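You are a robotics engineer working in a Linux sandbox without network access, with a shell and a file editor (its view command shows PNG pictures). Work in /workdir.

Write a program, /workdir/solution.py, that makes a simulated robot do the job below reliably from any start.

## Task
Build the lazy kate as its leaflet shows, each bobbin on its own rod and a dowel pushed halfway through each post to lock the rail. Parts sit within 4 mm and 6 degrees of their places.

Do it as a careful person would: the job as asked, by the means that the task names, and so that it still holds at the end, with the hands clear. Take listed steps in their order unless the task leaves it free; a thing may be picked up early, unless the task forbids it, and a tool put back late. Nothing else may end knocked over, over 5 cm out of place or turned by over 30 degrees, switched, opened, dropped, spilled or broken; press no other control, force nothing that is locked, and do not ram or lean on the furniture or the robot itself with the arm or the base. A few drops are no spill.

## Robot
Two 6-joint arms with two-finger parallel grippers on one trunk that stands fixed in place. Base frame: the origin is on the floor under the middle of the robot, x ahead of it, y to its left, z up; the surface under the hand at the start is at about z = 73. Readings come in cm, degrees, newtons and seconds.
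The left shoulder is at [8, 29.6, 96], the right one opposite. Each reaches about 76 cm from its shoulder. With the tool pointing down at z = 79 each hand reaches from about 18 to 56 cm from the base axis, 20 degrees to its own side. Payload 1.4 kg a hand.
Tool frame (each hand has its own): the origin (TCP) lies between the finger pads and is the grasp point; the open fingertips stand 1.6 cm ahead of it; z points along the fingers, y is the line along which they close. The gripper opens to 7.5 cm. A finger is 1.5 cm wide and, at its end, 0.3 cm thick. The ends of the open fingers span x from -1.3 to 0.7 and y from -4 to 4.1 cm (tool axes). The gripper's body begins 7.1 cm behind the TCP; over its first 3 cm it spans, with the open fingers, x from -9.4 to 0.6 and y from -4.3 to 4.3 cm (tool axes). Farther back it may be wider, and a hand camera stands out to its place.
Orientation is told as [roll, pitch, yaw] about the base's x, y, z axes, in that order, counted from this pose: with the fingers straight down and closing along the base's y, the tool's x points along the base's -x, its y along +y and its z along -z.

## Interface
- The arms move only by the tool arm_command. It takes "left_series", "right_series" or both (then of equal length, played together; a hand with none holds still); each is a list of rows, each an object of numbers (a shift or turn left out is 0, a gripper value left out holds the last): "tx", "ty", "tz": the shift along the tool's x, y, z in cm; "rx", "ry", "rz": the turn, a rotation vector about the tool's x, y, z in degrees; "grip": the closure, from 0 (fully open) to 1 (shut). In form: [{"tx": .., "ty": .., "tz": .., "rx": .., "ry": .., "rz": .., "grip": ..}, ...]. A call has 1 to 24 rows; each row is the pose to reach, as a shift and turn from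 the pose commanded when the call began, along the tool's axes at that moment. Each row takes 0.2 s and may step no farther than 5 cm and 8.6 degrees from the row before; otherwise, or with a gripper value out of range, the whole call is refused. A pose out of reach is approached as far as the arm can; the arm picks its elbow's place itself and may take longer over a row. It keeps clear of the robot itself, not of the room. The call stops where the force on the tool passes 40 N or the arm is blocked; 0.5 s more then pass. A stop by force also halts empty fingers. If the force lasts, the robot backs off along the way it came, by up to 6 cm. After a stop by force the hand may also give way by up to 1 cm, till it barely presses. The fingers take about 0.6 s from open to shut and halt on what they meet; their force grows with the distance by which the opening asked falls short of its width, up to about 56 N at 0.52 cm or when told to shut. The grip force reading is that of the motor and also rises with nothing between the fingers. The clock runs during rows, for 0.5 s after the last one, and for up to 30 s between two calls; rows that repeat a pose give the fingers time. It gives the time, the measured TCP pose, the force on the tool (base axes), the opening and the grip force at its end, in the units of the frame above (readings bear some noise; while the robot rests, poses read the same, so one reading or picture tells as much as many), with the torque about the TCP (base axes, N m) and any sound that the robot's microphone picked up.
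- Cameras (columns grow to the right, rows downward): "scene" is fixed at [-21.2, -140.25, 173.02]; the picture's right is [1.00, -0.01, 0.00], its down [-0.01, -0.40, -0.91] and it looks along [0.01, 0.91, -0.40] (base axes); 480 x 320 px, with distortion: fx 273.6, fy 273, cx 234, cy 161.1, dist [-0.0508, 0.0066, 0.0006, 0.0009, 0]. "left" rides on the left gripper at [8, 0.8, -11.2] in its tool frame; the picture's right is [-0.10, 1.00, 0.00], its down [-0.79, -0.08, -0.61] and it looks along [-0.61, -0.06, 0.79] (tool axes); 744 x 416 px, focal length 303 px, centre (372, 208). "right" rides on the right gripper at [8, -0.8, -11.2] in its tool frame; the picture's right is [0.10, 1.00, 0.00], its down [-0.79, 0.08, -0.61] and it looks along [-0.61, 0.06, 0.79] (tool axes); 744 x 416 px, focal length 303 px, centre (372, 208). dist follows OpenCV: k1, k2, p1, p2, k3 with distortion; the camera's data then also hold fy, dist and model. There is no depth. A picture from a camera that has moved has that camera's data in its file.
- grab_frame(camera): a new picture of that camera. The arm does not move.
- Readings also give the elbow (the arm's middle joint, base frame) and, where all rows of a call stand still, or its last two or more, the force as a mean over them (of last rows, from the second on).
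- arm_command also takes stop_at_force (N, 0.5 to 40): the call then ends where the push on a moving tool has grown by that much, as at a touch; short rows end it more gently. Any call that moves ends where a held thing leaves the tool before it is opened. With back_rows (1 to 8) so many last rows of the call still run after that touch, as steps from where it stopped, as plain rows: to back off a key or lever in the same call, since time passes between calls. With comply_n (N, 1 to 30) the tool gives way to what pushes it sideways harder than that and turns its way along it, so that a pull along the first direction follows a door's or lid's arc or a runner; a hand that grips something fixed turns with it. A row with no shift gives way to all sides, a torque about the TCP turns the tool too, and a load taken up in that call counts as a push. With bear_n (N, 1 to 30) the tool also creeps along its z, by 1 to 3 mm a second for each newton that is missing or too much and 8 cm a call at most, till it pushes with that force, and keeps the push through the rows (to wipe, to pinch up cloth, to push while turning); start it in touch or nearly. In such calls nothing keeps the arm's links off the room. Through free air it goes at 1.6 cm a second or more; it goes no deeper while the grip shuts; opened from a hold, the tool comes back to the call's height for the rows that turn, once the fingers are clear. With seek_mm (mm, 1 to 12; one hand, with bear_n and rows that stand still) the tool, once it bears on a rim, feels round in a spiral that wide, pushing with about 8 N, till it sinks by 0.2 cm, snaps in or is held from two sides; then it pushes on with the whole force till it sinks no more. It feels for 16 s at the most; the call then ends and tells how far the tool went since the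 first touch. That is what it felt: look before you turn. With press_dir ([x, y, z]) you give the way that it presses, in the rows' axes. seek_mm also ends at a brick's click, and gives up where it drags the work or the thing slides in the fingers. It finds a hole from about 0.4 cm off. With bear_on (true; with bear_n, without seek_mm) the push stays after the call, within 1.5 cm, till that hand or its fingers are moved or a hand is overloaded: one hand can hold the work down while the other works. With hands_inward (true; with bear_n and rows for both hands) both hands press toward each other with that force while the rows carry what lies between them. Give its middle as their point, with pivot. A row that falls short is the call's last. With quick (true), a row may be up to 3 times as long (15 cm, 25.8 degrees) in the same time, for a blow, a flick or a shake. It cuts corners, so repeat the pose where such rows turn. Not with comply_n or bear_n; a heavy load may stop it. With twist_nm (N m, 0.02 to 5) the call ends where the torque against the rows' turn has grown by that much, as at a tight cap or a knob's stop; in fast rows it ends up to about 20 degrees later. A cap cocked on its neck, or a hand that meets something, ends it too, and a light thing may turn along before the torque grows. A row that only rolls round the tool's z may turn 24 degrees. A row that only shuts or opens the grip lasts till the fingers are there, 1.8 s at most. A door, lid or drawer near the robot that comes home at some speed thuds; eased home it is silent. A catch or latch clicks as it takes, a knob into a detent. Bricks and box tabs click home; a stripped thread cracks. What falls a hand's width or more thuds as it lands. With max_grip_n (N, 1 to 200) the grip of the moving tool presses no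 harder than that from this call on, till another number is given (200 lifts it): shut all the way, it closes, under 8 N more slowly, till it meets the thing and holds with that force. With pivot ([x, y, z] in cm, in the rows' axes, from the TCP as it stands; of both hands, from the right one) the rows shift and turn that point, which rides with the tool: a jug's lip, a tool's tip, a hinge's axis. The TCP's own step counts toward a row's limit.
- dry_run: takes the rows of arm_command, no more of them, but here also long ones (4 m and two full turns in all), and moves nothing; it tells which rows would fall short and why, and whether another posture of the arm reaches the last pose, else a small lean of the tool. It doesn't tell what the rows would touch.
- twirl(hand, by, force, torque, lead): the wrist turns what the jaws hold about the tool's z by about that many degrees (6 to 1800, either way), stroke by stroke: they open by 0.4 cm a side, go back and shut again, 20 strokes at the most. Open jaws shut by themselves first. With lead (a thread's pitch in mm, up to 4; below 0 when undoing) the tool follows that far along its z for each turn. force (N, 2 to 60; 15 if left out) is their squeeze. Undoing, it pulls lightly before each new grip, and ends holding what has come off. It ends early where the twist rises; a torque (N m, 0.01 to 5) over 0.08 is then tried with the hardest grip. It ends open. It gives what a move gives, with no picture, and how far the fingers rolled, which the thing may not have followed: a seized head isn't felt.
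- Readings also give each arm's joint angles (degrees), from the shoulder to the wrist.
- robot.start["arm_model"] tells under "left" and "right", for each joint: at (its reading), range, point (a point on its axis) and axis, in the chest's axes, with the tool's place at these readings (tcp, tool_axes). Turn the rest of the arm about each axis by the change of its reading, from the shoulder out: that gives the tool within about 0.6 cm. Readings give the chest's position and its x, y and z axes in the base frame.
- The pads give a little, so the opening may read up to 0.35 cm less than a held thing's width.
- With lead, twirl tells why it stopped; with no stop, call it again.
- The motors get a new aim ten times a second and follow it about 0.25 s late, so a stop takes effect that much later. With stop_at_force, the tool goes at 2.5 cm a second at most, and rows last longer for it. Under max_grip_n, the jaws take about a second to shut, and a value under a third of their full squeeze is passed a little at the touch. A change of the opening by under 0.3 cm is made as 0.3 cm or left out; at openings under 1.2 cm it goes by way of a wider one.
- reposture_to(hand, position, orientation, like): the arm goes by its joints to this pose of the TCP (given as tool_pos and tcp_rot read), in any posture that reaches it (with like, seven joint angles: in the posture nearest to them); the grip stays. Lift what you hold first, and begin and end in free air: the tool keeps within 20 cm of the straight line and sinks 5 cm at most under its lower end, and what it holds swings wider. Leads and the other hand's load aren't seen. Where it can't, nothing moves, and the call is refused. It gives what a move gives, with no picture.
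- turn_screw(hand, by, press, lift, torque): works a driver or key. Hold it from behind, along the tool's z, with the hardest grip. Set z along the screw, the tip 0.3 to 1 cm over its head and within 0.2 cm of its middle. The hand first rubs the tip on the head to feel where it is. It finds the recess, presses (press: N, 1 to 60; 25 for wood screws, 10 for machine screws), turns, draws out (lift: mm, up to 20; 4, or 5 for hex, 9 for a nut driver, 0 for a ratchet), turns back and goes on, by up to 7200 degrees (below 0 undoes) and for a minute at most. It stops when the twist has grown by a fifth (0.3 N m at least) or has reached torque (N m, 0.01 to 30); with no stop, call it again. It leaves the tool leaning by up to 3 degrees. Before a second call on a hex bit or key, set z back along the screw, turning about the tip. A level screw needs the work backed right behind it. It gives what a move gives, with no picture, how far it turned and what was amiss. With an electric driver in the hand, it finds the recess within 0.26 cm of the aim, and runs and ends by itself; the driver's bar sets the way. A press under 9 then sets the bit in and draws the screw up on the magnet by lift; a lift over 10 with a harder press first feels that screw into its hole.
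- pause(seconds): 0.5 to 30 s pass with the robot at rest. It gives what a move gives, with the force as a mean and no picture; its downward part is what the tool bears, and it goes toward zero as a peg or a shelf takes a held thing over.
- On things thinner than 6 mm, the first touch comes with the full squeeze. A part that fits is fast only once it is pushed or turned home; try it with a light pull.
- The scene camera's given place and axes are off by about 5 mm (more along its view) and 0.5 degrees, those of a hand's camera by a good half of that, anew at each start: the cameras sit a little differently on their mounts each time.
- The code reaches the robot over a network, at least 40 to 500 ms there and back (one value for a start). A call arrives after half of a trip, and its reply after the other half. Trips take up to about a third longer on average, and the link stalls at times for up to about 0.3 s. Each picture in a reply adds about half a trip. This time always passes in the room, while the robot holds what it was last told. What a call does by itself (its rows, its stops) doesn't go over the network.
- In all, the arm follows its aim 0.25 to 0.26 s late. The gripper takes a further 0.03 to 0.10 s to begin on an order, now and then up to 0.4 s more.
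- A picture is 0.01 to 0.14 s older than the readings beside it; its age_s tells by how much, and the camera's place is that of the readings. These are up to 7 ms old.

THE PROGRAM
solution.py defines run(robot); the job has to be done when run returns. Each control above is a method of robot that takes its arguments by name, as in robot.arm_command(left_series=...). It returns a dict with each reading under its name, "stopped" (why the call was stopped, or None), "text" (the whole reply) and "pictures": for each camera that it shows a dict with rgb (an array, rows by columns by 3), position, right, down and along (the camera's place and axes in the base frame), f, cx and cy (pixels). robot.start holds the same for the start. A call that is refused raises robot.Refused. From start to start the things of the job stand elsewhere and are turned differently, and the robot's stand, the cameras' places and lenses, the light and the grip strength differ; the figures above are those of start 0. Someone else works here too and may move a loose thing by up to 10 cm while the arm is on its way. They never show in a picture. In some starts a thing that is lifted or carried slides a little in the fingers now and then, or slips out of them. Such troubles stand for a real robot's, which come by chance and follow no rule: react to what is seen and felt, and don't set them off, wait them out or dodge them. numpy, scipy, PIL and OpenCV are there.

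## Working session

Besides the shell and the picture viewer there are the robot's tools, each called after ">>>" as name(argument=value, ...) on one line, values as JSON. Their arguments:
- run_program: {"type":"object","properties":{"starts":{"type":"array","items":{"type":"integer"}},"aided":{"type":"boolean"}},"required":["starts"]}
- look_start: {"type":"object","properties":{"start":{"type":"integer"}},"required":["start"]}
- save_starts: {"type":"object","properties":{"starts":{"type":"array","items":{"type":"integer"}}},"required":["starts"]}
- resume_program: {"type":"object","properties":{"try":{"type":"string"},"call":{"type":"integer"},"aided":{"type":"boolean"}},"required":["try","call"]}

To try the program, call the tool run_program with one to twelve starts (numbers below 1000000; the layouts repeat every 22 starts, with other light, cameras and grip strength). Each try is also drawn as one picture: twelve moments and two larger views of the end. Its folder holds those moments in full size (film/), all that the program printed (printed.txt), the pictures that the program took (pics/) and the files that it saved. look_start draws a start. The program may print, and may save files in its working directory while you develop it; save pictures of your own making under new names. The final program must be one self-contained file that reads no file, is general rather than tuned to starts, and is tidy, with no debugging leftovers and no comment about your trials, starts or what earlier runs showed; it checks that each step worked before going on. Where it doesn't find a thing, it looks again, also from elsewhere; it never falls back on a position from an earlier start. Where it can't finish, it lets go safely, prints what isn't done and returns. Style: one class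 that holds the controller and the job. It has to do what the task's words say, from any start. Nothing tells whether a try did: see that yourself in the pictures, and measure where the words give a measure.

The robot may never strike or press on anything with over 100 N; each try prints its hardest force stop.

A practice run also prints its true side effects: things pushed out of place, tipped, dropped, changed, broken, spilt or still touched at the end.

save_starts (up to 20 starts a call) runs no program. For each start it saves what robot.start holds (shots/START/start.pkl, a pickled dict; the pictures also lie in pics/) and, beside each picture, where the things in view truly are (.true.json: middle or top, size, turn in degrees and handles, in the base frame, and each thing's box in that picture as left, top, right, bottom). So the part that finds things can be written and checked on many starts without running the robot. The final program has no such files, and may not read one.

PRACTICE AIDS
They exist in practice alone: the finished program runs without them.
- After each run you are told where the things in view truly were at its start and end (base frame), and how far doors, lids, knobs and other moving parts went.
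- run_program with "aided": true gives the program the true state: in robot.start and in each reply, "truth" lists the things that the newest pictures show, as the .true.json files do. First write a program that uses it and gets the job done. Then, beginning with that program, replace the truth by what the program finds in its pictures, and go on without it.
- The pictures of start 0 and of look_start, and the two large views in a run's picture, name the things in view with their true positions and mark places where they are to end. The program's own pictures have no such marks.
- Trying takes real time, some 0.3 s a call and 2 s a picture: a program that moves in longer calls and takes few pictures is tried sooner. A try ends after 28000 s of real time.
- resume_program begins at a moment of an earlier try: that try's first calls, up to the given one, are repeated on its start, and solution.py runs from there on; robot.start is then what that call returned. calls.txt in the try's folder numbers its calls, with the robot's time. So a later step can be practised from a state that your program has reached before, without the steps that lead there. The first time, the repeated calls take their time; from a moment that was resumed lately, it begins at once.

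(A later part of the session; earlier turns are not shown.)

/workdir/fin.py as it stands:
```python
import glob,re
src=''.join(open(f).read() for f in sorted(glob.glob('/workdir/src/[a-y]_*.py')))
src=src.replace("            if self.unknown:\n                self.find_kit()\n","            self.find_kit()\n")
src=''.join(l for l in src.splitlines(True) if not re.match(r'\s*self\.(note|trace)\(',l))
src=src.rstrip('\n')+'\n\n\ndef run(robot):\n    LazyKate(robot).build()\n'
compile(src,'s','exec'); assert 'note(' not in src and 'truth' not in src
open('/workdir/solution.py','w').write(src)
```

```bash
cd /workdir && cat src/a_geom.py src/b_model.py; sed -n 140,300p src/d_arm.py
```

```text
"""Builds the lazy kate with two soft arms, guided by their hand cameras.

Lengths are in cm and angles in degrees. Poses are 4 x 4 matrices. The kit's frame has its origin on the mat
under the middle of the base, with x towards the leaflet, y to the left and z up.
"""
from functools import partial
from itertools import product
from types import SimpleNamespace

import cv2
import numpy as np
from scipy.sparse.csgraph import dijkstra
from scipy.spatial.transform import Rotation

X, Y, Z = np.eye(3)


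# ---------------------------------------------------------------- poses

def turn(vector):
    """Rotation matrix of a rotation vector in degrees."""
    return cv2.Rodrigues(np.radians(np.asarray(vector, float)))[0]


def turn_of(matrix):
    """Rotation vector, in degrees, of a rotation matrix or of a pose."""
    return Rotation.from_matrix(matrix[:3, :3]).as_rotvec(degrees=True)


def pose(place=(0, 0, 0), axes=None):
    result = np.eye(4)
    result[:3, 3] = place
    if axes is not None:
        result[:3, :3] = axes
    return result


def inverse(frame):
    return pose(-frame[:3, :3].T @ frame[:3, 3], frame[:3, :3].T)


def carry(frame, points):
    return np.asarray(points, float) @ frame[:3, :3].T + frame[:3, 3]


def shifted(frame, shift):
    return pose(frame[:3, 3] + shift, frame[:3, :3])


def twisted(frame, twist, centre):
    """The frame after a shift (twist[:3]) and a turn (twist[3:]) about a point."""
    axes = turn(twist[3:])
    return pose(centre + twist[:3] - axes @ centre, axes) @ frame


def twist_between(start, end, centre):
    """The twist about a point that brings one frame to another."""
    motion = end @ inverse(start)
    return np.r_[carry(motion, centre) - centre, turn_of(motion)]


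def unit(vectors):
    return vectors / np.maximum(np.linalg.norm(vectors, axis=-1, keepdims=True), 1e-9)


def cross(a, b):
    return a[..., [1, 2, 0]] * b[..., [2, 0, 1]] - a[..., [2, 0, 1]] * b[..., [1, 2, 0]]


def angle_between(a, b):
    return float(np.degrees(np.arccos(np.clip(unit(a) @ unit(b), -1, 1))))


# ---------------------------------------------------------------- the kit's shapes

COLOURS = {
    'mat': (116, 135, 152), 'table': (160, 108, 72), 'pine': (225, 172, 100), 'walnut': (100, 60, 38),
    'leather': (115, 68, 50), 'cherry': (195, 115, 70), 'steel': (130, 112, 96), 'maple': (220, 195, 140),
    'red': (140, 38, 36), 'yellow': (180, 150, 28), 'blue': (36, 52, 112), 'black': (50, 50, 51),
    'ring': (150, 125, 70), 'paper': (235, 228, 210), 'hole': (60, 42, 26), 'room': (200, 188, 175),
    'silver': (170, 167, 163),
}


def block(colour, centre, size, bevel=0.0, axes=None, edges=True):
    return SimpleNamespace(kind='block', colour=colour, frame=pose(centre, axes), half=np.array(size) / 2,
                           bevel=bevel, edges=edges)


def cylinder(colour, centre, diameter, length, bevel=0.0, axes=None, edges=True):
    solid = block(colour, centre, (diameter, diameter, length), bevel, axes, edges)
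    solid.kind = 'cylinder'
    return solid


def hole(centre, size, axes=None):
    """The mouth of a hole in a face: round for one size, else rectangular."""
    half = np.r_[np.broadcast_to(size, 2), 0] / 2
    return SimpleNamespace(kind='slot' if np.ndim(size) else 'bore', colour='hole', frame=pose(centre, axes),
                           half=half, bevel=0.0, edges=True)


def body(name, solids, frame=None):
    return SimpleNamespace(name=name, solids=solids, frame=np.eye(4) if frame is None else frame)


def without(things, unwanted):
    return [thing for thing in things if not any(thing is other for other in unwanted)]


FLIP = turn((180, 0, 0))
BASE_TOP, TABLE_TOP = 2.4, -0.9
ROW_X = 1.2
POST_Y = 12.8
ROD_Y = 7.0
CROSS_HOLE = 14.7
GUIDE_HOLE = (-3.7, -3.5)
PEG_HOLE = (-3.5, 10.0)
POST_STANDS = [(0, 26), (0, 35)]
ROD_STANDS = [(10, 24), (10, 30.5), (10, 37)]
WASHER_STANDS = [(-10, 23), (-10, 30.5), (-10, 38)]
DOWEL_STANDS = [(-12.5, -24), (-12.5, -30)]
GUIDE_STAND = (10, -37)
PEG_STAND = (-11, -37)
RAIL_STAND = (-14, 0)

BASE = [block('pine', (0, 0, 1.2), (11.2, 31, 2.4)),
        *[hole((ROW_X, y, BASE_TOP), (1.42, 1.82)) for y in (-POST_Y, POST_Y)],
        *[hole((ROW_X, y, BASE_TOP), 0.78) for y in (-ROD_Y, 0, ROD_Y)],
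        hole((*GUIDE_HOLE, BASE_TOP), (0.83, 1.23)), hole((*PEG_HOLE, BASE_TOP), 1.03)]
STRIPS = [*[block('pine', (x, 0, 0.3), (0.7, 18.6, 0.6)) for x in (-6.05, 6.05)],
          *[block('pine', (0, y, 0.3), (6.7, 0.75, 0.6)) for y in (-15.97, 15.97)],
          *[block('pine', (RAIL_STAND[0], y, 0.4), (3.6, 0.8, 0.8), edges=False) for y in (-10, 10)]]
# The strips on the mat pass for small wooden parts, and its rim for a rod.
LOOKALIKES = [*STRIPS, block('mat', (9, 0, -0.9), (59.2, 87.2, 1.4))]
BOARD = [block('mat', (9, 0, -0.45), (58, 86, 0.9)), *STRIPS,
         *[block('pine', (x, y, 1.0), (2.9, 3.3, 2.0)) for x, y in POST_STANDS],
         *[block('pine', (x, y, 1.5), (2.3, 2.3, 3.0)) for x, y in ROD_STANDS],
         block('pine', (*GUIDE_STAND, 0.85), (2.3, 2.7, 1.7)),
         block('pine', (*PEG_STAND, 0.85), (2.5, 2.5, 1.7)), hole((*PEG_STAND, 1.7), 1.1),
         *[block('pine', (x + dx, y, 0.72), (0.8, 1.9, 1.44), edges=False) for x, y in DOWEL_STANDS for dx in (-2, 2)],
         *[block('pine', (x, y, 0.4), (2.2, 2.2, 0.8), edges=False) for x, y in WASHER_STANDS]]
POST = [block('walnut', (0, 0, 0.9), (1.4, 1.8, 1.8)), block('walnut', (0, 0, 7.4), (2.38, 2.78, 11.2), 0.15),
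        block('walnut', (0, 0, 14.6), (1.42, 1.8, 3.2), 0.03), block('walnut', (0, 0, 16.3), (1.05, 1.45, 0.2), 0.02),
        *[hole((0.7 * side, 0, CROSS_HOLE), 0.78, turn((0, 90 * side, 0))) for side in (-1, 1)]]
ROD = [cylinder('steel', (0, 0, 7.5), 0.78, 15, 0.2)]
WASHER = [cylinder('leather', (0, 0, 0.25), 4.18, 0.5), hole((0, 0, 0.5), 0.95), hole((0, 0, 0), 0.95, FLIP)]
DOWEL = [cylinder('cherry', (0, 0, 3.2), 0.7, 6.4, 0.1)]
RAIL = [block('pine', (0, 0, 0.6), (3, 30, 1.2)),
        *[hole((0, y, z), size, axes) for z, axes in ((1.2, None), (0, FLIP)) for y, size in
          ((-POST_Y, (1.49, 1.88)), (-ROD_Y, 1.06), (0, 1.06), (ROD_Y, 1.06), (POST_Y, (1.49, 1.88)))]]
GUIDE = [block('maple', (0, 0, 0.75), (0.8, 1.2, 1.5)), block('maple', (0, 0, 4.05), (1.38, 1.8, 5.1), 0.15),
         cylinder('ring', (0, 0, 7.55), 1.8, 0.25, axes=turn((0, 90, 0)), edges=False)]
PEG = [cylinder('black', (0, 0, 0.8), 0.97, 1.6, 0.1), cylinder('black', (0, 0, 2.15), 1.38, 1.3, 0.1),
       cylinder('black', (0, 0, 3.7), 2.18, 2.0, 0.3)]


def bobbin_shape(colour):
    return [cylinder('maple', (0, 0, 0.25), 5.58, 0.5), cylinder(colour, (0, 0, 5), 4.82, 9, 0.5),
            cylinder('maple', (0, 0, 9.75), 5.58, 0.5), hole((0, 0, 10), 0.85), hole((0, 0, 0), 0.85, FLIP)]


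TABLE = [block('table', (18.5, 0, -2.4), (79, 126, 3), edges=False),
         block('room', (0, 75, 30), (120, 20, 80), edges=False)]
LEAFLET = [block('paper', (28.1, 0, 13.25), (0.6, 42, 32.6), axes=turn((0, 35.6, 0)), edges=False)]
TRUNK = [block('black', (1, 0, 70), (26, 92, 40)), block('black', (-2, 0, 120), (10, 10, 70)),
         *[cylinder('black', (7, y, 94), 10.4, 12) for y in (-30, 30)]]
KIT_GUESS = (44, 3, 73.9)
LOOSE_HEIGHT = 11.0


    return np.concatenate([centres, radii], -1)


def clearance(balls, bodies, horizon=6.0):
    """For each set of balls, its least distance from some bodies, up to a horizon."""
    flat = balls.reshape(-1, 4)
    least = np.full(len(flat), horizon)
    low, high = (flat[:, :3] - flat[:, 3:] - horizon).T.copy(), (flat[:, :3] + flat[:, 3:] + horizon).T.copy()
    for thing in bodies:
        for solid in thing.solids:
            if solid.colour == 'hole':
                continue
            frame = thing.frame @ solid.frame
            extent = np.abs(frame[:3, :3]) @ solid.half
            near = np.flatnonzero(low[2] < frame[2, 3] + extent[2])
            for axis in (1, 0):
                near = near[(low[axis, near] < frame[axis, 3] + extent[axis])
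                            & (high[axis, near] > frame[axis, 3] - extent[axis])]
            if not len(near):
                continue
            local = np.abs((flat[near, :3] - frame[:3, 3]) @ frame[:3, :3])
            if solid.kind == 'cylinder':
                local[:, 0] = local[:, 1] = np.hypot(local[:, 0], local[:, 1])
            beyond = (local - solid.half)[:, int(solid.kind == 'cylinder'):]
            distance = np.linalg.norm(np.maximum(beyond, 0), axis=1) + np.minimum(beyond.max(1), 0)
            least[near] = np.minimum(least[near], distance - flat[near, 3])
    return least.reshape(balls.shape[:-1]).min(-1)


def ball_clearance(balls, others):
    """For each set of balls, its least distance from one other set."""
    first, second = balls[..., :3], others[:, :3]
    squares = (first ** 2).sum(-1)[..., None] + (second ** 2).sum(-1) - 2 * first @ second.T
    return (np.sqrt(np.maximum(squares, 0)) - balls[..., 3:] - others[:, 3]).min((-1, -2))


def lowest(balls):
    return (balls[..., 2] - balls[..., 3]).min(-1)


def cheapest_path(nodes, risks, risk, known):
    """The cheapest path through some postures from the first to the second, or None, and its greatest risk.

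    The risks along a step are only worked out once it lies on a promising path, and are kept in known.
    Steps that pass near a place where another one was blocked become less promising.
    """
    places = nodes * JOINT_LEVERS
    lengths = np.linalg.norm(places[:, None] - places, axis=-1) + 1e-6
    hopes, costs = lengths + 5 + np.maximum(risks[:, None], risks), np.full(lengths.shape, np.nan)

    def search(graph):
        totals, before = dijkstra(graph, indices=1, return_predecessors=True)
        path = [0]
        while np.isfinite(totals[0]) and path[-1] != 1:
            path.append(before[path[-1]])
        return path if len(path) > 1 else None

    def check(a, b):
        if (a, b) not in known:
            known[a, b] = risk(np.linspace(nodes[a], nodes[b], int(lengths[a, b] / 1.2) + 4))
        costs[a, b] = costs[b, a] = lengths[a, b] + 5 + known[a, b].max()
        blocked = np.linspace(places[a], places[b], len(known[a, b]))[known[a, b] > 40]
        if len(blocked):
            squares = ((places - blocked[len(blocked) // 2]) ** 2).sum(1)
            along = (squares[:, None] - squares + lengths ** 2) / (2 * lengths)
            nearest = np.clip(along, 0, lengths)
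            hopes[:] += 30 * np.exp(-(squares[:, None] - nearest * (2 * along - nearest)) / 25)

    for step in list(known):
        check(*step)
    for _ in range(80):
        path = search(np.where(np.isnan(costs), hopes, costs)) or []
        open_steps = [step for step in zip(path, path[1:]) if np.isnan(costs[step])]
        if not open_steps:
            break
        for step in open_steps:
            check(*step)
    path = search(np.where(np.isnan(costs), np.inf, costs))
    return path, (costs - lengths - 5)[path[:-1], path[1:]].max() if path else np.inf


def stirring(count, radius, way):
    """Shifts that circle round a way, out to a radius and back to the middle."""
    steps = np.arange(count)
    radii = radius * np.minimum(np.minimum(0.4 + 1.2 * steps / count, 1), (count - 1 - steps) / 3)
    first = unit(cross(way, Y if abs(way[1]) < 0.7 else X))
    angles = np.radians(45 * steps)[:, None]
    return radii[:, None] * (np.cos(angles) * first + np.sin(angles) * cross(way, first))


def hide_balls(view, balls):
    """Marks what some balls cover in a view as hidden."""
    mask = view.hidden.astype(np.uint8)
    for (pixel, depth), radius in zip(zip(*project(view, balls[:, :3])), balls[:, 3]):
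        if depth > radius and np.abs(pixel).max() < 2000:
            cv2.circle(mask, tuple(pixel.astype(int)), int((radius + 0.3) * view.focal / depth), 1, -1)
    view.hidden = mask > 0


def hide_fingers(view, tool, gap):
    """Marks what a hand's own fingers cover in its view as hidden."""
    mask = np.zeros(view.hidden.shape, np.uint8)
    pieces = [np.array([(x, y, z) for x in (-9.4, 0.7) for y in (-6.5, 6.5) for z in (-6.1, -9)])]
    tip, root = np.vstack([FINGER_BACK[:4], FINGER_PAD]), np.vstack([FINGER_BACK[3:], FINGER_PAD[-1:], FINGER_ROOT])
    pieces += [(corners + (0, gap / 2, 0)) * (1, sign, 1) for sign in (-1, 1) for corners in (tip, root)]
    for corners in pieces:
        cv2.fillConvexPoly(mask, cv2.convexHull(project(view, carry(tool, corners))[0].round().astype(np.int32)), 1)
    view.hidden = cv2.dilate(mask, np.ones((7, 7), np.uint8)) > 0


def finger_edges(view, gap):
    """The fingers' edges, for a view whose pose is given in the tool frame."""
    points, normals = [], []
    for sign in (-1, 1):
        for line, outward in ((FINGER_BACK, 1), (FINGER_PAD, -1)):
            line = (line + (0, gap / 2, 0)) * (1, sign, 1)
            for start, end in zip(line[:-1], line[1:]):
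                across = unit(np.subtract(*project(view, np.array([end, start]))[0]))[::-1] * (1, -1)
                points += [start + (end - start) * share for share in (0.15, 0.38, 0.62, 0.85)]
                normals += [across * np.sign(across[0] * sign * outward)] * 4
        tip = np.array([(0.6, sign * (gap / 2 + y), 1.6) for y in (0.12, 0.15, 0.18, 0.21, 0.24)])
        points, normals = points + list(tip), normals + [np.array([0.0, -1.0])] * len(tip)
    count = len(points)
    return SimpleNamespace(points=np.array(points), normal=np.array(normals), kind=np.zeros(count, int),
                           contrast=np.tile([-1.0, 0, 0], (count, 1)), strength=np.full(count, 0.4),
                           either=np.zeros(count, bool))


def fit_mount(views, gaps, nominal):
    """Where a camera truly sits in its tool's frame, from the fingers in its pictures. None if they don't show."""
    views = [SimpleNamespace(**{**vars(view), 'frame': nominal, 'hidden': np.zeros_like(view.hidden)})
             for view in views]
    best = (0.45, None)
    for depth in (-0.7, 0.0, 0.7):
        mount = nominal @ pose((0, 0, depth))
        views[0].frame = mount
        shift = best_shift(views[0], finger_edges(views[0], gaps[0]), 30)
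        mount = mount @ pose(np.r_[-shift * (14.5 - depth) / views[0].focal, 0])
        for width in (8, 5, 3, 2, 2):
            for view in views:
                view.frame = mount
            sightings = [(view, finger_edges(view, gap)) for view, gap in zip(views, gaps)]
            twist, _, agree = fit_twist(sightings, mount[:3, 3], -twist_between(nominal, mount, mount[:3, 3]),
                                        spread_of(0.5, 0.15), width)
            mount = inverse(twisted(np.eye(4), twist, mount[:3, 3])) @ mount
        best = max(best, (share_found(sightings, agree)[0], mount), key=lambda pair: pair[0])
    return best[1]
```

```bash
cd /workdir && cat t16.py | head -40; (time timeout 550 python t16.py 104) 2>&1 | tail -8; python fin.py; md5sum solution.py
```

```text
# kinematic dry run of the whole job: no vision, arms follow exactly
exec(open('/workdir/offlib.py').read())
class K(LazyKate):
    def play(s,arm,postures,rest=1,**o):
        s.rows+=len(postures); s.calls+=1
        J=np.array(postures); sl=joint_room(arm.linkage,J).min()
        if sl<0: s.log.append(f'LIMIT {arm.side} {sl:.0f} {s.cur.name}')
        put(arm,tool_at(arm,postures[-1]))
    def command(s,arm,rows,**o):
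        if 'grip' in rows[0]:
            g=(1-rows[0]['grip'])*7.5; arm.gap=g if g>0.01 else s.w
    def look(s,arm): s.looks+=1; arm.view=SimpleNamespace(arm=arm,frame=arm.tool@arm.camera); return arm.view
    def audit(s,*a): pass
    def track_held(s,*a): return True
    def sight(s,*a): return True
    def sight_hosts(s,part,views,steady=False):
        for h in part.hosts: h.doubt=spread_of((0.01,0.01,0.01),0.01) if len(views)>2 else h.spread
    def sight_seated(s,part,views): part.doubt=spread_of(.01,.01); return SimpleNamespace(share=1,count=100,bars=PLAIN_BARS)
    def take(s,part,plan): s.w=plan.width; return LazyKate.take(s,part,plan)
    def note(s,*a):
        if a[0]=="STEP": s.cur=s.nxt or s.cur
        if a[0]=="PLAN" and ("bobbin" in a[1] or "washer" in a[1]) and not any(x.part for x in s.arms): s.log.append(f"{a[1][:3]} z{a[5][2]:.1f} t{np.degrees(np.arccos(-a[7][2])):.0f} d{a[9]}")
        if a[0]=='TROUBLE' or (a[0]=='route' and (a[2]>30 or a[3]>45)): s.log.append(f'{s.cur.name} {a}')
    def save(s,p): s.nxt=p
    def truth(s,p): return ''
for n in map(int,sys.argv[1:]):
    k=layout(n); k.__class__=K; k.rows=k.calls=k.looks=0; k.log=[]; t0=time.process_time(); k.cur=k.parts[0]
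    for a in k.arms: k.park(a)
    k.build(); print(n,'rows',k.rows,'calls',k.calls,'looks',k.looks,'cpu %.0f'%(time.process_time()-t0),*k.log,sep=' | ')
The lazy kate is built.
104 | rows | 2189 | calls | 217 | looks | 301 | cpu 7 | was z1.1 t35 d7 | was z1.2 t25 d6 | was z1.2 t15 d5 | yel z7.8 t35 d0.1 | blu z7.8 t25 d2.0 | red z7.8 t45 d2.0 | red bobbin ('route', 'right', 60, 57.2, 4) | dowel ('TROUBLE', RuntimeError('the dowel does not sit right')) | dowel ('TROUBLE', RuntimeError('the dowel does not sit right'))

real	0m7.821s
user	0m7.942s
sys	0m0.200s
0121a580b591ecf4f875dd8c4285484b  solution.py
```

>>> run_program(starts=[129,130,131,132,133,134,135,136,137,138,139,140])

```text
start 129: the program ran to its end; ended at 1087 s after 668 calls; force stops 0; side effects: none; picture: runs/039_start129/film.png
truly, at the start (base frame, cm): steel bobbin rod middle [56.5, 35.0, 81.4], turned -90.0 degrees; leather brake washer middle [36.5, 36.0, 74.9], turned -90.0 degrees; red plying bobbin middle [47.0, -27.9, 78.9], turned -3.0 degrees; leather brake washer middle [36.5, 28.5, 74.9], turned -90.0 degrees; yellow plying bobbin middle [58.8, -6.5, 78.9], turned -45.0 degrees; leather brake washer middle [36.5, 21.0, 74.9], turned -90.0 degrees; blue plying bobbin middle [65.4, -36.6, 78.9], turned -36.0 degrees; end post middle [46.5, 33.0, 82.3], turned -90.0 degrees; locking dowel middle [34.0, -26.0, 75.4], turned -90.0 degrees; end post middle [46.5, 24.0, 82.3], turned -90.0 degrees; locking dowel middle [34.0, -32.0, 75.4], turned -90.0 degrees; top rail middle [32.5, -2.0, 75.3], turned -90.0 degrees; wooden yarn guide middle [56.5, -39.0, 78.3], turned -90.0 degrees; black tension peg middle [44.8, -38.4, 76.2], turned 88.0 degrees; drop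 spindle middle [-5.3, 77.4, 108.4], turned -90.0 degrees; drop spindle middle [4.3, 77.4, 108.4], turned 90.0 degrees
truly, at the end (base frame, cm): steel bobbin rod middle [47.7, 5.0, 81.9], turned -76.0 degrees; red plying bobbin middle [47.8, 4.9, 81.8], turned 68.0 degrees; steel bobbin rod middle [47.7, -2.0, 81.9], turned -121.0 degrees; yellow plying bobbin middle [47.7, -2.0, 81.8], turned -124.0 degrees; steel bobbin rod middle [47.7, -9.1, 81.9], turned -123.0 degrees; blue plying bobbin middle [47.8, -9.1, 81.8], turned 47.0 degrees; end post middle [47.8, 10.7, 82.7], turned -90.0 degrees; locking dowel middle [47.9, -14.8, 89.1], turned -90.0 degrees; end post middle [47.8, -14.8, 82.7], turned -90.0 degrees; locking dowel middle [47.7, 10.7, 89.1], turned -90.0 degrees; top rail middle [47.7, -2.0, 88.1], turned -90.0 degrees; wooden yarn guide middle [42.9, -5.5, 78.9], turned -89.0 degrees; black tension peg middle [43.1, 8.0, 77.0], turned 123.0 degrees
The lazy kate is built.

start 130: the program ran to its end; ended at 1138 s after 638 calls; force stops 0; side effects: none; picture: runs/039_start130/film.png
truly, at the start (base frame, cm): steel bobbin rod middle [56.5, 45.0, 81.4], turned -90.0 degrees; leather brake washer middle [36.5, 46.0, 74.9], turned -90.0 degrees; red plying bobbin middle [35.3, -11.2, 78.9], turned -93.0 degrees; steel bobbin rod middle [56.5, 38.5, 81.4], turned -90.0 degrees; leather brake washer middle [36.5, 38.5, 74.9], turned -90.0 degrees; yellow plying bobbin middle [64.1, -25.8, 78.9], turned 23.0 degrees; steel bobbin rod middle [56.5, 32.0, 81.4], turned -90.0 degrees; leather brake washer middle [36.5, 31.0, 74.9], turned -90.0 degrees; blue plying bobbin middle [46.8, -14.6, 78.9], turned -68.0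 degrees; end post middle [46.5, 43.0, 82.3], turned -90.0 degrees; locking dowel middle [34.0, -16.0, 75.4], turned -90.0 degrees; end post middle [46.5, 34.0, 82.3], turned -90.0 degrees; locking dowel middle [34.0, -22.0, 75.4], turned -90.0 degrees; top rail middle [36.9, 8.5, 74.5], turned 93.0 degrees; wooden yarn guide middle [56.5, -29.0, 78.3], turned -90.0 degrees; black tension peg middle [53.3, -21.2, 76.2], turned -97.0 degrees
truly, at the end (base frame, cm): steel bobbin rod middle [47.8, 15.0, 81.9], turned -103.0 degrees; red plying bobbin middle [47.8, 15.1, 81.8], turned -115.0 degrees; steel bobbin rod middle [47.8, 8.0, 81.9], turned -135.0 degrees; yellow plying bobbin middle [47.8, 8.1, 81.8], turned 14.0 degrees; steel bobbin rod middle [47.8, 1.0, 81.9], turned -123.0 degrees; blue plying bobbin middle [47.8, 1.1, 81.8], turned -5.0 degrees; end post middle [47.8, 20.8, 82.7], turned -90.0 degrees; locking dowel middle [47.9, -4.7, 89.1], turned -91.0 degrees; end post middle [47.8, -4.8, 82.7], turned -90.0 degrees; locking dowel middle [47.8, 20.8, 89.1], turned -90.0 degrees; top rail middle [47.8, 8.1, 88.1], turned 90.0 degrees; wooden yarn guide middle [42.9, 4.5, 78.9], turned -91.0 degrees; black tension peg middle [43.1, 18.0, 77.0], turned -96.0 degrees; lazy kate base middle [46.6, 8.0, 75.1], turned -90.0 degrees
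The lazy kate is built.

start 131: the program ran to its end; ended at 1039 s after 640 calls; force stops 0; side effects: none; picture: runs/039_start131/film.png
truly, at the start (base frame, cm): steel bobbin rod middle [56.5, 40.0, 81.4], turned -90.0 degrees; leather brake washer middle [36.5, 41.0, 74.9], turned -90.0 degrees; red plying bobbin middle [42.0, -35.7, 78.9], turned 115.0 degrees; steel bobbin rod middle [56.5, 33.5, 81.4], turned -90.0 degrees; leather brake washer middle [36.5, 33.5, 74.9], turned -90.0 degrees; yellow plying bobbin middle [63.0, -30.3, 78.9], turned -27.0 degrees; steel bobbin rod middle [56.5, 27.0, 81.4], turned -90.0 degrees; leather brake washer middle [36.5, 26.0, 74.9], turned -90.0 degrees; blue plying bobbin middle [48.4, -19.2, 78.9], turned -46.0 degrees; end post middle [46.5, 38.0, 82.3], turned -90.0 degrees; locking dowel middle [34.0, -21.0, 75.4], turned -90.0 degrees; end post middle [46.5, 29.0, 82.3], turned -90.0 degrees; locking dowel middle [34.0, -27.0, 75.4], turned -90.0 degrees; top rail middle [32.5, -1.7, 75.1], turned -76.0 degrees; wooden yarn guide middle [56.5, -34.0, 78.3], turned -90.0 degrees; black tension peg middle [28.1, -28.0, 76.2], turned -71.0 degrees
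truly, at the end (base frame, cm): steel bobbin rod middle [47.8, 10.0, 81.9], turned -103.0 degrees; red plying bobbin middle [47.8, 10.0, 81.8], turned -177.0 degrees; steel bobbin rod middle [47.7, 3.0, 81.9], turned -120.0 degrees; yellow plying bobbin middle [47.7, 3.0, 81.8], turned -20.0 degrees; steel bobbin rod middle [47.8, -4.0, 81.9], turned -135.0 degrees; blue plying bobbin middle [47.8, -4.0, 81.8], turned 18.0 degrees; end post middle [47.8, 15.8, 82.7], turned -91.0 degrees; locking dowel middle [47.9, -9.8, 89.1], turned -89.0 degrees; end post middle [47.8, -9.8, 82.7], turned -90.0 degrees; locking dowel middle [47.8, 15.8, 89.1], turned -90.0 degrees; top rail middle [47.8, 3.0, 88.1], turned -90.0 degrees; wooden yarn guide middle [42.9, -0.5, 78.9], turned -90.0 degrees; black tension peg middle [43.1, 13.0, 77.0], turned 4.0 degrees
The lazy kate is built.

start 132: the program ran to its end; ended at 2632 s after 1364 calls; force stops 0; side effects: none; picture: runs/039_start132/film.png
truly, at the start (base frame, cm): steel bobbin rod middle [56.5, 45.0, 81.4], turned -90.0 degrees; leather brake washer middle [36.5, 46.0, 74.9], turned -90.0 degrees; red plying bobbin middle [66.3, -20.8, 78.9], turned -77.0 degrees; steel bobbin rod middle [56.5, 38.5, 81.4], turned -90.0 degrees; leather brake washer middle [36.5, 38.5, 74.9], turned -90.0 degrees; yellow plying bobbin middle [59.4, -11.7, 78.9], turned 57.0 degrees; steel bobbin rod middle [56.5, 32.0, 81.4], turned -90.0 degrees; leather brake washer middle [36.5, 31.0, 74.9], turned -90.0 degrees; blue plying bobbin middle [50.0, -17.8, 78.9], turned 162.0 degrees; end post middle [46.5, 43.0, 82.3], turned -90.0 degrees; locking dowel middle [34.0, -16.0, 75.4], turned -90.0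 degrees; end post middle [46.5, 34.0, 82.3], turned -90.0 degrees; locking dowel middle [34.0, -22.0, 75.4], turned -90.0 degrees; top rail middle [32.5, 8.0, 75.3], turned -90.0 degrees; wooden yarn guide middle [56.5, -29.0, 78.3], turned -90.0 degrees; black tension peg middle [44.3, -31.5, 76.2], turned 7.0 degrees
truly, at the end (base frame, cm): steel bobbin rod middle [47.8, 15.0, 81.9], turned -101.0 degrees; red plying bobbin middle [47.8, 14.9, 81.8], turned -20.0 degrees; steel bobbin rod middle [47.8, 8.0, 81.9], turned -133.0 degrees; yellow plying bobbin middle [47.8, 8.0, 81.8], turned 50.0 degrees; steel bobbin rod middle [47.7, 1.0, 81.9], turned -123.0 degrees; blue plying bobbin middle [47.7, 1.0, 81.8], turned 129.0 degrees; end post middle [47.8, 20.8, 82.7], turned -90.0 degrees; locking dowel middle [47.9, -4.9, 89.1], turned -90.0 degrees; end post middle [47.7, -4.8, 82.7], turned -90.0 degrees; locking dowel middle [47.9, 20.8, 89.1], turned -90.0 degrees; top rail middle [47.7, 8.0, 88.1], turned -90.0 degrees; wooden yarn guide middle [43.6, -9.4, 74.6], turned -100.0 degrees; black tension peg middle [43.1, 18.1, 77.0], turned 25.0 degrees; lazy kate base middle [46.6, 8.0, 75.1], turned -90.0 degrees
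Stopped because the guide was not found. Not fitted: guide

start 133: the program ran to its end; ended at 1069 s after 703 calls; force stops 0; side effects: none; picture: runs/039_start133/film.png
truly, at the start (base frame, cm): steel bobbin rod middle [56.5, 40.0, 81.4], turned -90.0 degrees; leather brake washer middle [36.5, 41.0, 74.9], turned -90.0 degrees; red plying bobbin middle [29.1, -38.8, 78.9], turned 120.0 degrees; steel bobbin rod middle [56.5, 33.5, 81.4], turned -90.0 degrees; leather brake washer middle [36.5, 33.5, 74.9], turned -90.0 degrees; yellow plying bobbin middle [64.8, -25.1, 78.9], turned 23.0 degrees; steel bobbin rod middle [56.5, 27.0, 81.4], turned -90.0 degrees; leather brake washer middle [36.5, 26.0, 74.9], turned -90.0 degrees; blue plying bobbin middle [58.6, -8.7, 78.9], turned -38.0 degrees; end post middle [46.5, 38.0, 82.3], turned -90.0 degrees; locking dowel middle [34.0, -21.0, 75.4], turned -90.0 degrees; end post middle [46.5, 29.0, 82.3], turned -90.0 degrees; locking dowel middle [34.0, -27.0, 75.4], turned -90.0 degrees; top rail middle [35.2, 6.0, 74.9], turned -101.0 degrees; wooden yarn guide middle [56.5, -34.0, 78.3], turned -90.0 degrees; black tension peg middle [60.1, -37.8, 76.2], turned -129.0 degrees
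truly, at the end (base frame, cm): steel bobbin rod middle [47.8, 9.9, 81.9], turned -101.0 degrees; red plying bobbin middle [47.8, 9.9, 81.8], turned -163.0 degrees; steel bobbin rod middle [47.7, 3.0, 81.9], turned -121.0 degrees; yellow plying bobbin middle [47.8, 3.1, 81.8], turned 28.0 degrees; steel bobbin rod middle [47.7, -4.0, 81.9], turned -132.0 degrees; blue plying bobbin middle [47.8, -4.0, 81.8], turned -10.0 degrees; end post middle [47.7, 15.8, 82.7], turned -90.0 degrees; locking dowel middle [47.7, -9.7, 89.1], turned -90.0 degrees; end post middle [47.8, -9.8, 82.7], turned -90.0 degrees; locking dowel middle [47.8, 15.8, 89.1], turned -91.0 degrees; top rail middle [47.7, 3.0, 88.1], turned -90.0 degrees; wooden yarn guide middle [42.9, -0.5, 78.9], turned -90.0 degrees; black tension peg middle [43.1, 13.0, 77.0], turned -158.0 degrees; lazy kate base middle [46.6, 3.0, 75.1], turned -90.0 degrees
The lazy kate is built.

start 134: the program ran to its end; ended at 1084 s after 648 calls; force stops 0; side effects: none; picture: runs/039_start134/film.png
truly, at the start (base frame, cm): leather brake washer middle [31.5, 36.0, 74.9], turned -90.0 degrees; red plying bobbin middle [44.7, -40.2, 78.9], turned -109.0 degrees; steel bobbin rod middle [51.5, 28.5, 81.4], turned -90.0 degrees; leather brake washer middle [31.5, 28.5, 74.9], turned -90.0 degrees; yellow plying bobbin middle [34.4, -53.9, 75.7], turned 171.0 degrees; steel bobbin rod middle [51.5, 22.0, 81.4], turned -90.0 degrees; leather brake washer middle [31.5, 21.0, 74.9], turned -90.0 degrees; blue plying bobbin middle [53.3, -11.5, 78.9], turned -48.0 degrees; end post middle [41.5, 33.0, 82.3], turned -90.0 degrees; locking dowel middle [29.0, -26.0, 75.4], turned -90.0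 degrees; end post middle [41.5, 24.0, 82.3], turned -90.0 degrees; locking dowel middle [29.0, -32.0, 75.4], turned -90.0 degrees; top rail middle [27.3, 2.7, 75.1], turned 105.0 degrees; wooden yarn guide middle [51.5, -39.0, 78.3], turned -90.0 degrees; lazy kate base middle [41.5, -2.0, 75.1], turned -90.0 degrees; blue work board middle [50.5, -2.0, 74.9], turned -90.0 degrees
truly, at the end (base frame, cm): steel bobbin rod middle [42.8, 5.0, 81.9], turned -79.0 degrees; red plying bobbin middle [42.8, 4.9, 81.8], turned -18.0 degrees; steel bobbin rod middle [42.7, -2.0, 81.9], turned -135.0 degrees; yellow plying bobbin middle [42.8, -2.0, 81.8], turned -148.0 degrees; steel bobbin rod middle [42.8, -9.0, 81.9], turned -124.0 degrees; blue plying bobbin middle [42.8, -9.0, 81.8], turned -13.0 degrees; end post middle [42.7, 10.8, 82.7], turned -90.0 degrees; locking dowel middle [42.9, -14.8, 89.1], turned -90.0 degrees; end post middle [42.8, -14.8, 82.7], turned -90.0 degrees; locking dowel middle [42.9, 10.8, 89.1], turned 90.0 degrees; top rail middle [42.8, -2.0, 88.1], turned 90.0 degrees; wooden yarn guide middle [37.9, -5.5, 78.9], turned -90.0 degrees; black tension peg middle [38.0, 8.0, 77.0], turned 167.0 degrees; lazy kate base middle [41.5, -2.0, 75.1], turned -90.0 degrees
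The lazy kate is built.

start 135: the program ran to its end; ended at 1052 s after 674 calls; force stops 0; side effects: none; picture: runs/039_start135/film.png
truly, at the start (base frame, cm): steel bobbin rod middle [56.5, 45.0, 81.4], turned -90.0 degrees; leather brake washer middle [36.5, 46.0, 74.9], turned -90.0 degrees; red plying bobbin middle [46.7, -21.0, 78.9], turned 179.0 degrees; steel bobbin rod middle [56.5, 38.5, 81.4], turned -90.0 degrees; leather brake washer middle [36.5, 38.5, 74.9], turned -90.0 degrees; yellow plying bobbin middle [65.3, -22.0, 78.9], turned 66.0 degrees; steel bobbin rod middle [56.5, 32.0, 81.4], turned -90.0 degrees; leather brake washer middle [36.5, 31.0, 74.9], turned -90.0 degrees; blue plying bobbin middle [55.5, -19.1, 78.9], turned 27.0 degrees; end post middle [46.5, 43.0, 82.3], turned -90.0 degrees; locking dowel middle [34.0, -16.0, 75.4], turned -90.0 degrees; end post middle [46.5, 34.0, 82.3], turned -90.0 degrees; locking dowel middle [34.0, -22.0, 75.4], turned -90.0 degrees; top rail middle [32.5, 8.0, 75.3], turned -90.0 degrees; wooden yarn guide middle [56.5, -29.0, 78.3], turned -90.0 degrees; black tension peg middle [28.5, -30.0, 76.2], turned 24.0 degrees
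truly, at the end (base frame, cm): steel bobbin rod middle [47.8, 15.0, 81.9], turned -102.0 degrees; red plying bobbin middle [47.8, 15.0, 81.8], turned -133.0 degrees; steel bobbin rod middle [47.8, 8.0, 81.9], turned -135.0 degrees; yellow plying bobbin middle [47.8, 8.0, 81.8], turned 22.0 degrees; steel bobbin rod middle [47.8, 1.0, 81.9], turned -122.0 degrees; blue plying bobbin middle [47.8, 1.0, 81.8], turned 73.0 degrees; end post middle [47.8, 20.8, 82.7], turned -90.0 degrees; locking dowel middle [47.8, -4.8, 89.1], turned -90.0 degrees; end post middle [47.8, -4.8, 82.7], turned -90.0 degrees; locking dowel middle [47.7, 20.9, 89.1], turned -90.0 degrees; top rail middle [47.8, 8.0, 88.1], turned -90.0 degrees; wooden yarn guide middle [42.9, 4.5, 78.9], turned -90.0 degrees; black tension peg middle [43.0, 18.0, 77.0], turned 87.0 degrees; lazy kate base middle [46.6, 8.0, 75.1], turned -90.0 degrees
The lazy kate is built.

start 136: the program ran to its end; ended at 1248 s after 685 calls; force stops 0; side effects: none; picture: runs/039_start136/film.png
truly, at the start (base frame, cm): steel bobbin rod middle [51.5, 45.0, 81.4], turned -90.0 degrees; leather brake washer middle [31.5, 46.0, 74.9], turned -90.0 degrees; red plying bobbin middle [60.0, -24.0, 78.9], turned 136.0 degrees; steel bobbin rod middle [51.5, 38.5, 81.4], turned -90.0 degrees; leather brake washer middle [31.5, 38.5, 74.9], turned -90.0 degrees; yellow plying bobbin middle [41.1, -32.2, 78.9], turned 87.0 degrees; steel bobbin rod middle [51.5, 32.0, 81.4], turned -90.0 degrees; leather brake washer middle [31.5, 31.0, 74.9], turned -90.0 degrees; blue plying bobbin middle [49.3, -16.2, 78.9], turned 136.0 degrees; end post middle [41.5, 43.0, 82.3], turned -90.0 degrees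; locking dowel middle [29.0, -16.0, 75.4], turned -90.0 degrees; end post middle [41.5, 34.0, 82.3], turned -90.0 degrees; locking dowel middle [29.0, -22.0, 75.4], turned -90.0 degrees; top rail middle [23.2, 8.7, 74.5], turned 93.0 degrees; wooden yarn guide middle [51.5, -29.0, 78.3], turned -90.0 degrees; black tension peg middle [59.1, -33.8, 76.2], turned -47.0 degrees
truly, at the end (base frame, cm): steel bobbin rod middle [42.7, 14.9, 81.9], turned -89.0 degrees; red plying bobbin middle [42.7, 15.0, 81.8], turned -172.0 degrees; steel bobbin rod middle [42.8, 7.9, 81.9], turned -131.0 degrees; yellow plying bobbin middle [42.8, 7.9, 81.8], turned 146.0 degrees; steel bobbin rod middle [42.8, 1.0, 81.9], turned -124.0 degrees; blue plying bobbin middle [42.8, 0.9, 81.8], turned -158.0 degrees; end post middle [42.7, 20.8, 82.7], turned -90.0 degrees; locking dowel middle [42.9, -4.8, 89.1], turned -89.0 degrees; end post middle [42.7, -4.9, 82.7], turned -90.0 degrees; locking dowel middle [42.7, 20.8, 89.1], turned -90.0 degrees; top rail middle [42.7, 8.0, 88.1], turned 90.0 degrees; wooden yarn guide middle [37.9, 4.5, 78.9], turned -90.0 degrees; black tension peg middle [38.0, 17.9, 77.0], turned -49.0 degrees; lazy kate base middle [41.6, 8.0, 75.1], turned -90.0 degrees; blue work board middle [50.5, 8.0, 74.9], turned -90.0 degrees
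The lazy kate is built.

start 137: the program ran to its end; ended at 1072 s after 637 calls; force stops 0; side effects: none; picture: runs/039_start137/film.png
truly, at the start (base frame, cm): leather brake washer middle [36.5, 36.0, 74.9], turned -90.0 degrees; red plying bobbin middle [48.6, -53.1, 75.7], turned 174.0 degrees; steel bobbin rod middle [56.5, 28.5, 81.4], turned -90.0 degrees; leather brake washer middle [36.5, 28.5, 74.9], turned -90.0 degrees; yellow plying bobbin middle [62.6, -40.5, 78.9], turned 1.0 degrees; steel bobbin rod middle [56.5, 22.0, 81.4], turned -90.0 degrees; leather brake washer middle [36.5, 21.0, 74.9], turned -90.0 degrees; blue plying bobbin middle [59.0, -12.7, 78.9], turned -14.0 degrees; end post middle [46.5, 33.0, 82.3], turned -90.0 degrees; locking dowel middle [34.0, -26.0, 75.4], turned -90.0 degrees; end post middle [46.5, 24.0, 82.3], turned -90.0 degrees; locking dowel middle [34.0, -32.0, 75.4], turned -90.0 degrees; top rail middle [29.9, -6.4, 74.9], turned -100.0 degrees; wooden yarn guide middle [56.5, -39.0, 78.3], turned -90.0 degrees; black tension peg middle [66.1, -32.3, 76.2], turned -3.0 degrees; lazy kate base middle [46.5, -2.0, 75.1], turned -90.0 degrees
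truly, at the end (base frame, cm): steel bobbin rod middle [47.8, 4.9, 81.9], turned -76.0 degrees; red plying bobbin middle [47.8, 4.9, 81.8], turned 179.0 degrees; steel bobbin rod middle [47.7, -2.0, 81.9], turned -121.0 degrees; yellow plying bobbin middle [47.7, -2.0, 81.8], turned 18.0 degrees; steel bobbin rod middle [47.8, -9.1, 81.9], turned -120.0 degrees; blue plying bobbin middle [47.8, -9.1, 81.8], turned 25.0 degrees; end post middle [47.7, 10.8, 82.7], turned -90.0 degrees; locking dowel middle [47.8, -14.9, 89.1], turned -91.0 degrees; end post middle [47.7, -14.9, 82.7], turned -90.0 degrees; locking dowel middle [47.7, 10.7, 89.1], turned -90.0 degrees; top rail middle [47.7, -2.0, 88.1], turned -90.0 degrees; wooden yarn guide middle [42.9, -5.5, 78.9], turned -90.0 degrees; black tension peg middle [43.1, 8.0, 77.0], turned 11.0 degrees
The lazy kate is built.

start 138: the program ran to its end; ended at 1590 s after 788 calls; force stops 0; side effects: none; picture: runs/039_start138/film.png
truly, at the start (base frame, cm): steel bobbin rod middle [51.5, 35.0, 81.4], turned -90.0 degrees; leather brake washer middle [31.5, 36.0, 74.9], turned -90.0 degrees; red plying bobbin middle [37.7, -39.7, 78.9], turned -58.0 degrees; steel bobbin rod middle [51.5, 28.5, 81.4], turned -90.0 degrees; leather brake washer middle [31.5, 28.5, 74.9], turned -90.0 degrees; yellow plying bobbin middle [27.6, -43.0, 78.9], turned 131.0 degrees; steel bobbin rod middle [51.5, 22.0, 81.4], turned -90.0 degrees; leather brake washer middle [31.5, 21.0, 74.9], turned -90.0 degrees; blue plying bobbin middle [53.8, -19.9, 78.9], turned -46.0 degrees; end post middle [41.5, 33.0, 82.3], turned -90.0 degrees; locking dowel middle [29.0, -26.0, 75.4], turned -90.0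 degrees; end post middle [41.5, 24.0, 82.3], turned -90.0 degrees; locking dowel middle [29.0, -32.0, 75.4], turned -90.0 degrees; top rail middle [27.5, -2.0, 75.3], turned -90.0 degrees; wooden yarn guide middle [51.5, -39.0, 78.3], turned -90.0 degrees; black tension peg middle [57.5, -33.2, 76.2], turned 5.0 degrees
truly, at the end (base frame, cm): steel bobbin rod middle [42.8, 5.0, 81.9], turned -79.0 degrees; red plying bobbin middle [42.8, 5.0, 81.8], turned 19.0 degrees; steel bobbin rod middle [42.8, -2.0, 81.9], turned -134.0 degrees; yellow plying bobbin middle [42.8, -2.0, 81.8], turned -128.0 degrees; steel bobbin rod middle [42.7, -9.0, 81.9], turned -124.0 degrees; blue plying bobbin middle [42.7, -9.0, 81.8], turned -35.0 degrees; end post middle [42.7, 10.8, 82.7], turned -90.0 degrees; locking dowel middle [42.8, -14.9, 89.1], turned -90.0 degrees; end post middle [42.7, -14.8, 82.7], turned -90.0 degrees; locking dowel middle [42.9, 10.9, 89.1], turned -90.0 degrees; top rail middle [42.7, -2.0, 88.1], turned -90.0 degrees; wooden yarn guide middle [37.9, -5.5, 78.9], turned -90.0 degrees; black tension peg middle [38.1, 8.0, 77.0], turned 39.0 degrees; lazy kate base middle [41.5, -2.0, 75.1], turned -90.0 degrees
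The lazy kate is built.

start 139: the program ran to its end; ended at 1098 s after 642 calls; force stops 0; side effects: none; picture: runs/039_start139/film.png
truly, at the start (base frame, cm): steel bobbin rod middle [56.5, 40.0, 81.4], turned -90.0 degrees; leather brake washer middle [36.5, 41.0, 74.9], turned -90.0 degrees; red plying bobbin middle [50.3, -36.4, 78.9], turned 42.0 degrees; steel bobbin rod middle [56.5, 33.5, 81.4], turned -90.0 degrees; leather brake washer middle [36.5, 33.5, 74.9], turned -90.0 degrees; yellow plying bobbin middle [30.4, -36.0, 78.9], turned -107.0 degrees; steel bobbin rod middle [56.5, 27.0, 81.4], turned -90.0 degrees; leather brake washer middle [36.5, 26.0, 74.9], turned -90.0 degrees; blue plying bobbin middle [48.0, -22.8, 78.9], turned -113.0 degrees; end post middle [46.5, 38.0, 82.3], turned -90.0 degrees; locking dowel middle [34.0, -21.0, 75.4], turned -90.0 degrees; end post middle [46.5, 29.0, 82.3], turned -90.0 degrees; locking dowel middle [34.0, -27.0, 75.4], turned -90.0 degrees; top rail middle [32.5, 3.0, 75.3], turned -90.0 degrees; wooden yarn guide middle [56.5, -34.0, 78.3], turned -90.0 degrees; black tension peg middle [56.8, -29.5, 76.2], turned -155.0 degrees
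truly, at the end (base frame, cm): steel bobbin rod middle [47.7, 10.0, 81.9], turned -104.0 degrees; red plying bobbin middle [47.7, 9.9, 81.8], turned 101.0 degrees; steel bobbin rod middle [47.7, 3.0, 81.9], turned -123.0 degrees; yellow plying bobbin middle [47.7, 2.9, 81.8], turned -73.0 degrees; steel bobbin rod middle [47.7, -4.0, 81.9], turned -124.0 degrees; blue plying bobbin middle [47.7, -4.0, 81.8], turned -51.0 degrees; end post middle [47.8, 15.8, 82.7], turned -91.0 degrees; locking dowel middle [47.7, -9.8, 89.1], turned -90.0 degrees; end post middle [47.7, -9.8, 82.7], turned -90.0 degrees; locking dowel middle [47.6, 15.8, 89.1], turned -91.0 degrees; top rail middle [47.7, 3.0, 88.1], turned -90.0 degrees; wooden yarn guide middle [42.8, -0.5, 78.9], turned -89.0 degrees; black tension peg middle [43.1, 13.0, 77.0], turned -100.0 degrees; lazy kate base middle [46.5, 3.0, 75.1], turned -90.0 degrees
The lazy kate is built.

start 140: the program ran to its end; ended at 1117 s after 671 calls; force stops 0; side effects: none; picture: runs/039_start140/film.png
truly, at the start (base frame, cm): steel bobbin rod middle [56.5, 30.0, 81.4], turned -90.0 degrees; leather brake washer middle [36.5, 31.0, 74.9], turned -90.0 degrees; red plying bobbin middle [55.3, -58.8, 75.7], turned 5.0 degrees; steel bobbin rod middle [56.5, 23.5, 81.4], turned -90.0 degrees; leather brake washer middle [36.5, 23.5, 74.9], turned -90.0 degrees; yellow plying bobbin middle [60.1, -17.8, 78.9], turned 84.0 degrees; steel bobbin rod middle [56.5, 17.0, 81.4], turned -90.0 degrees; leather brake washer middle [36.5, 16.0, 74.9], turned -90.0 degrees; blue plying bobbin middle [46.6, -29.2, 78.9], turned -80.0 degrees; end post middle [46.5, 28.0, 82.3], turned -90.0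 degrees; locking dowel middle [34.0, -31.0, 75.4], turned -90.0 degrees; end post middle [46.5, 19.0, 82.3], turned -90.0 degrees; locking dowel middle [34.0, -37.0, 75.4], turned -90.0 degrees; top rail middle [34.1, -11.7, 75.1], turned 77.0 degrees; wooden yarn guide middle [56.5, -44.0, 78.3], turned -90.0 degrees; lazy kate base middle [46.5, -7.0, 75.1], turned -90.0 degrees
truly, at the end (base frame, cm): steel bobbin rod middle [47.7, 0.0, 81.9], turned -75.0 degrees; red plying bobbin middle [47.8, 0.0, 81.8], turned 150.0 degrees; steel bobbin rod middle [47.7, -7.0, 81.9], turned -135.0 degrees; yellow plying bobbin middle [47.8, -6.9, 81.8], turned 22.0 degrees; steel bobbin rod middle [47.7, -14.0, 81.9], turned -120.0 degrees; blue plying bobbin middle [47.7, -14.0, 81.8], turned -7.0 degrees; end post middle [47.8, 5.8, 82.7], turned -90.0 degrees; locking dowel middle [47.8, -19.8, 89.1], turned -90.0 degrees; end post middle [47.7, -19.8, 82.7], turned -91.0 degrees; locking dowel middle [47.8, 5.8, 89.1], turned -90.0 degrees; top rail middle [47.7, -7.0, 88.1], turned 90.0 degrees; wooden yarn guide middle [42.8, -10.5, 78.9], turned -90.0 degrees; black tension peg middle [43.0, 3.0, 77.0], turned -57.0 degrees; lazy kate base middle [46.5, -7.0, 75.1], turned -90.0 degrees
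The lazy kate is built.
```

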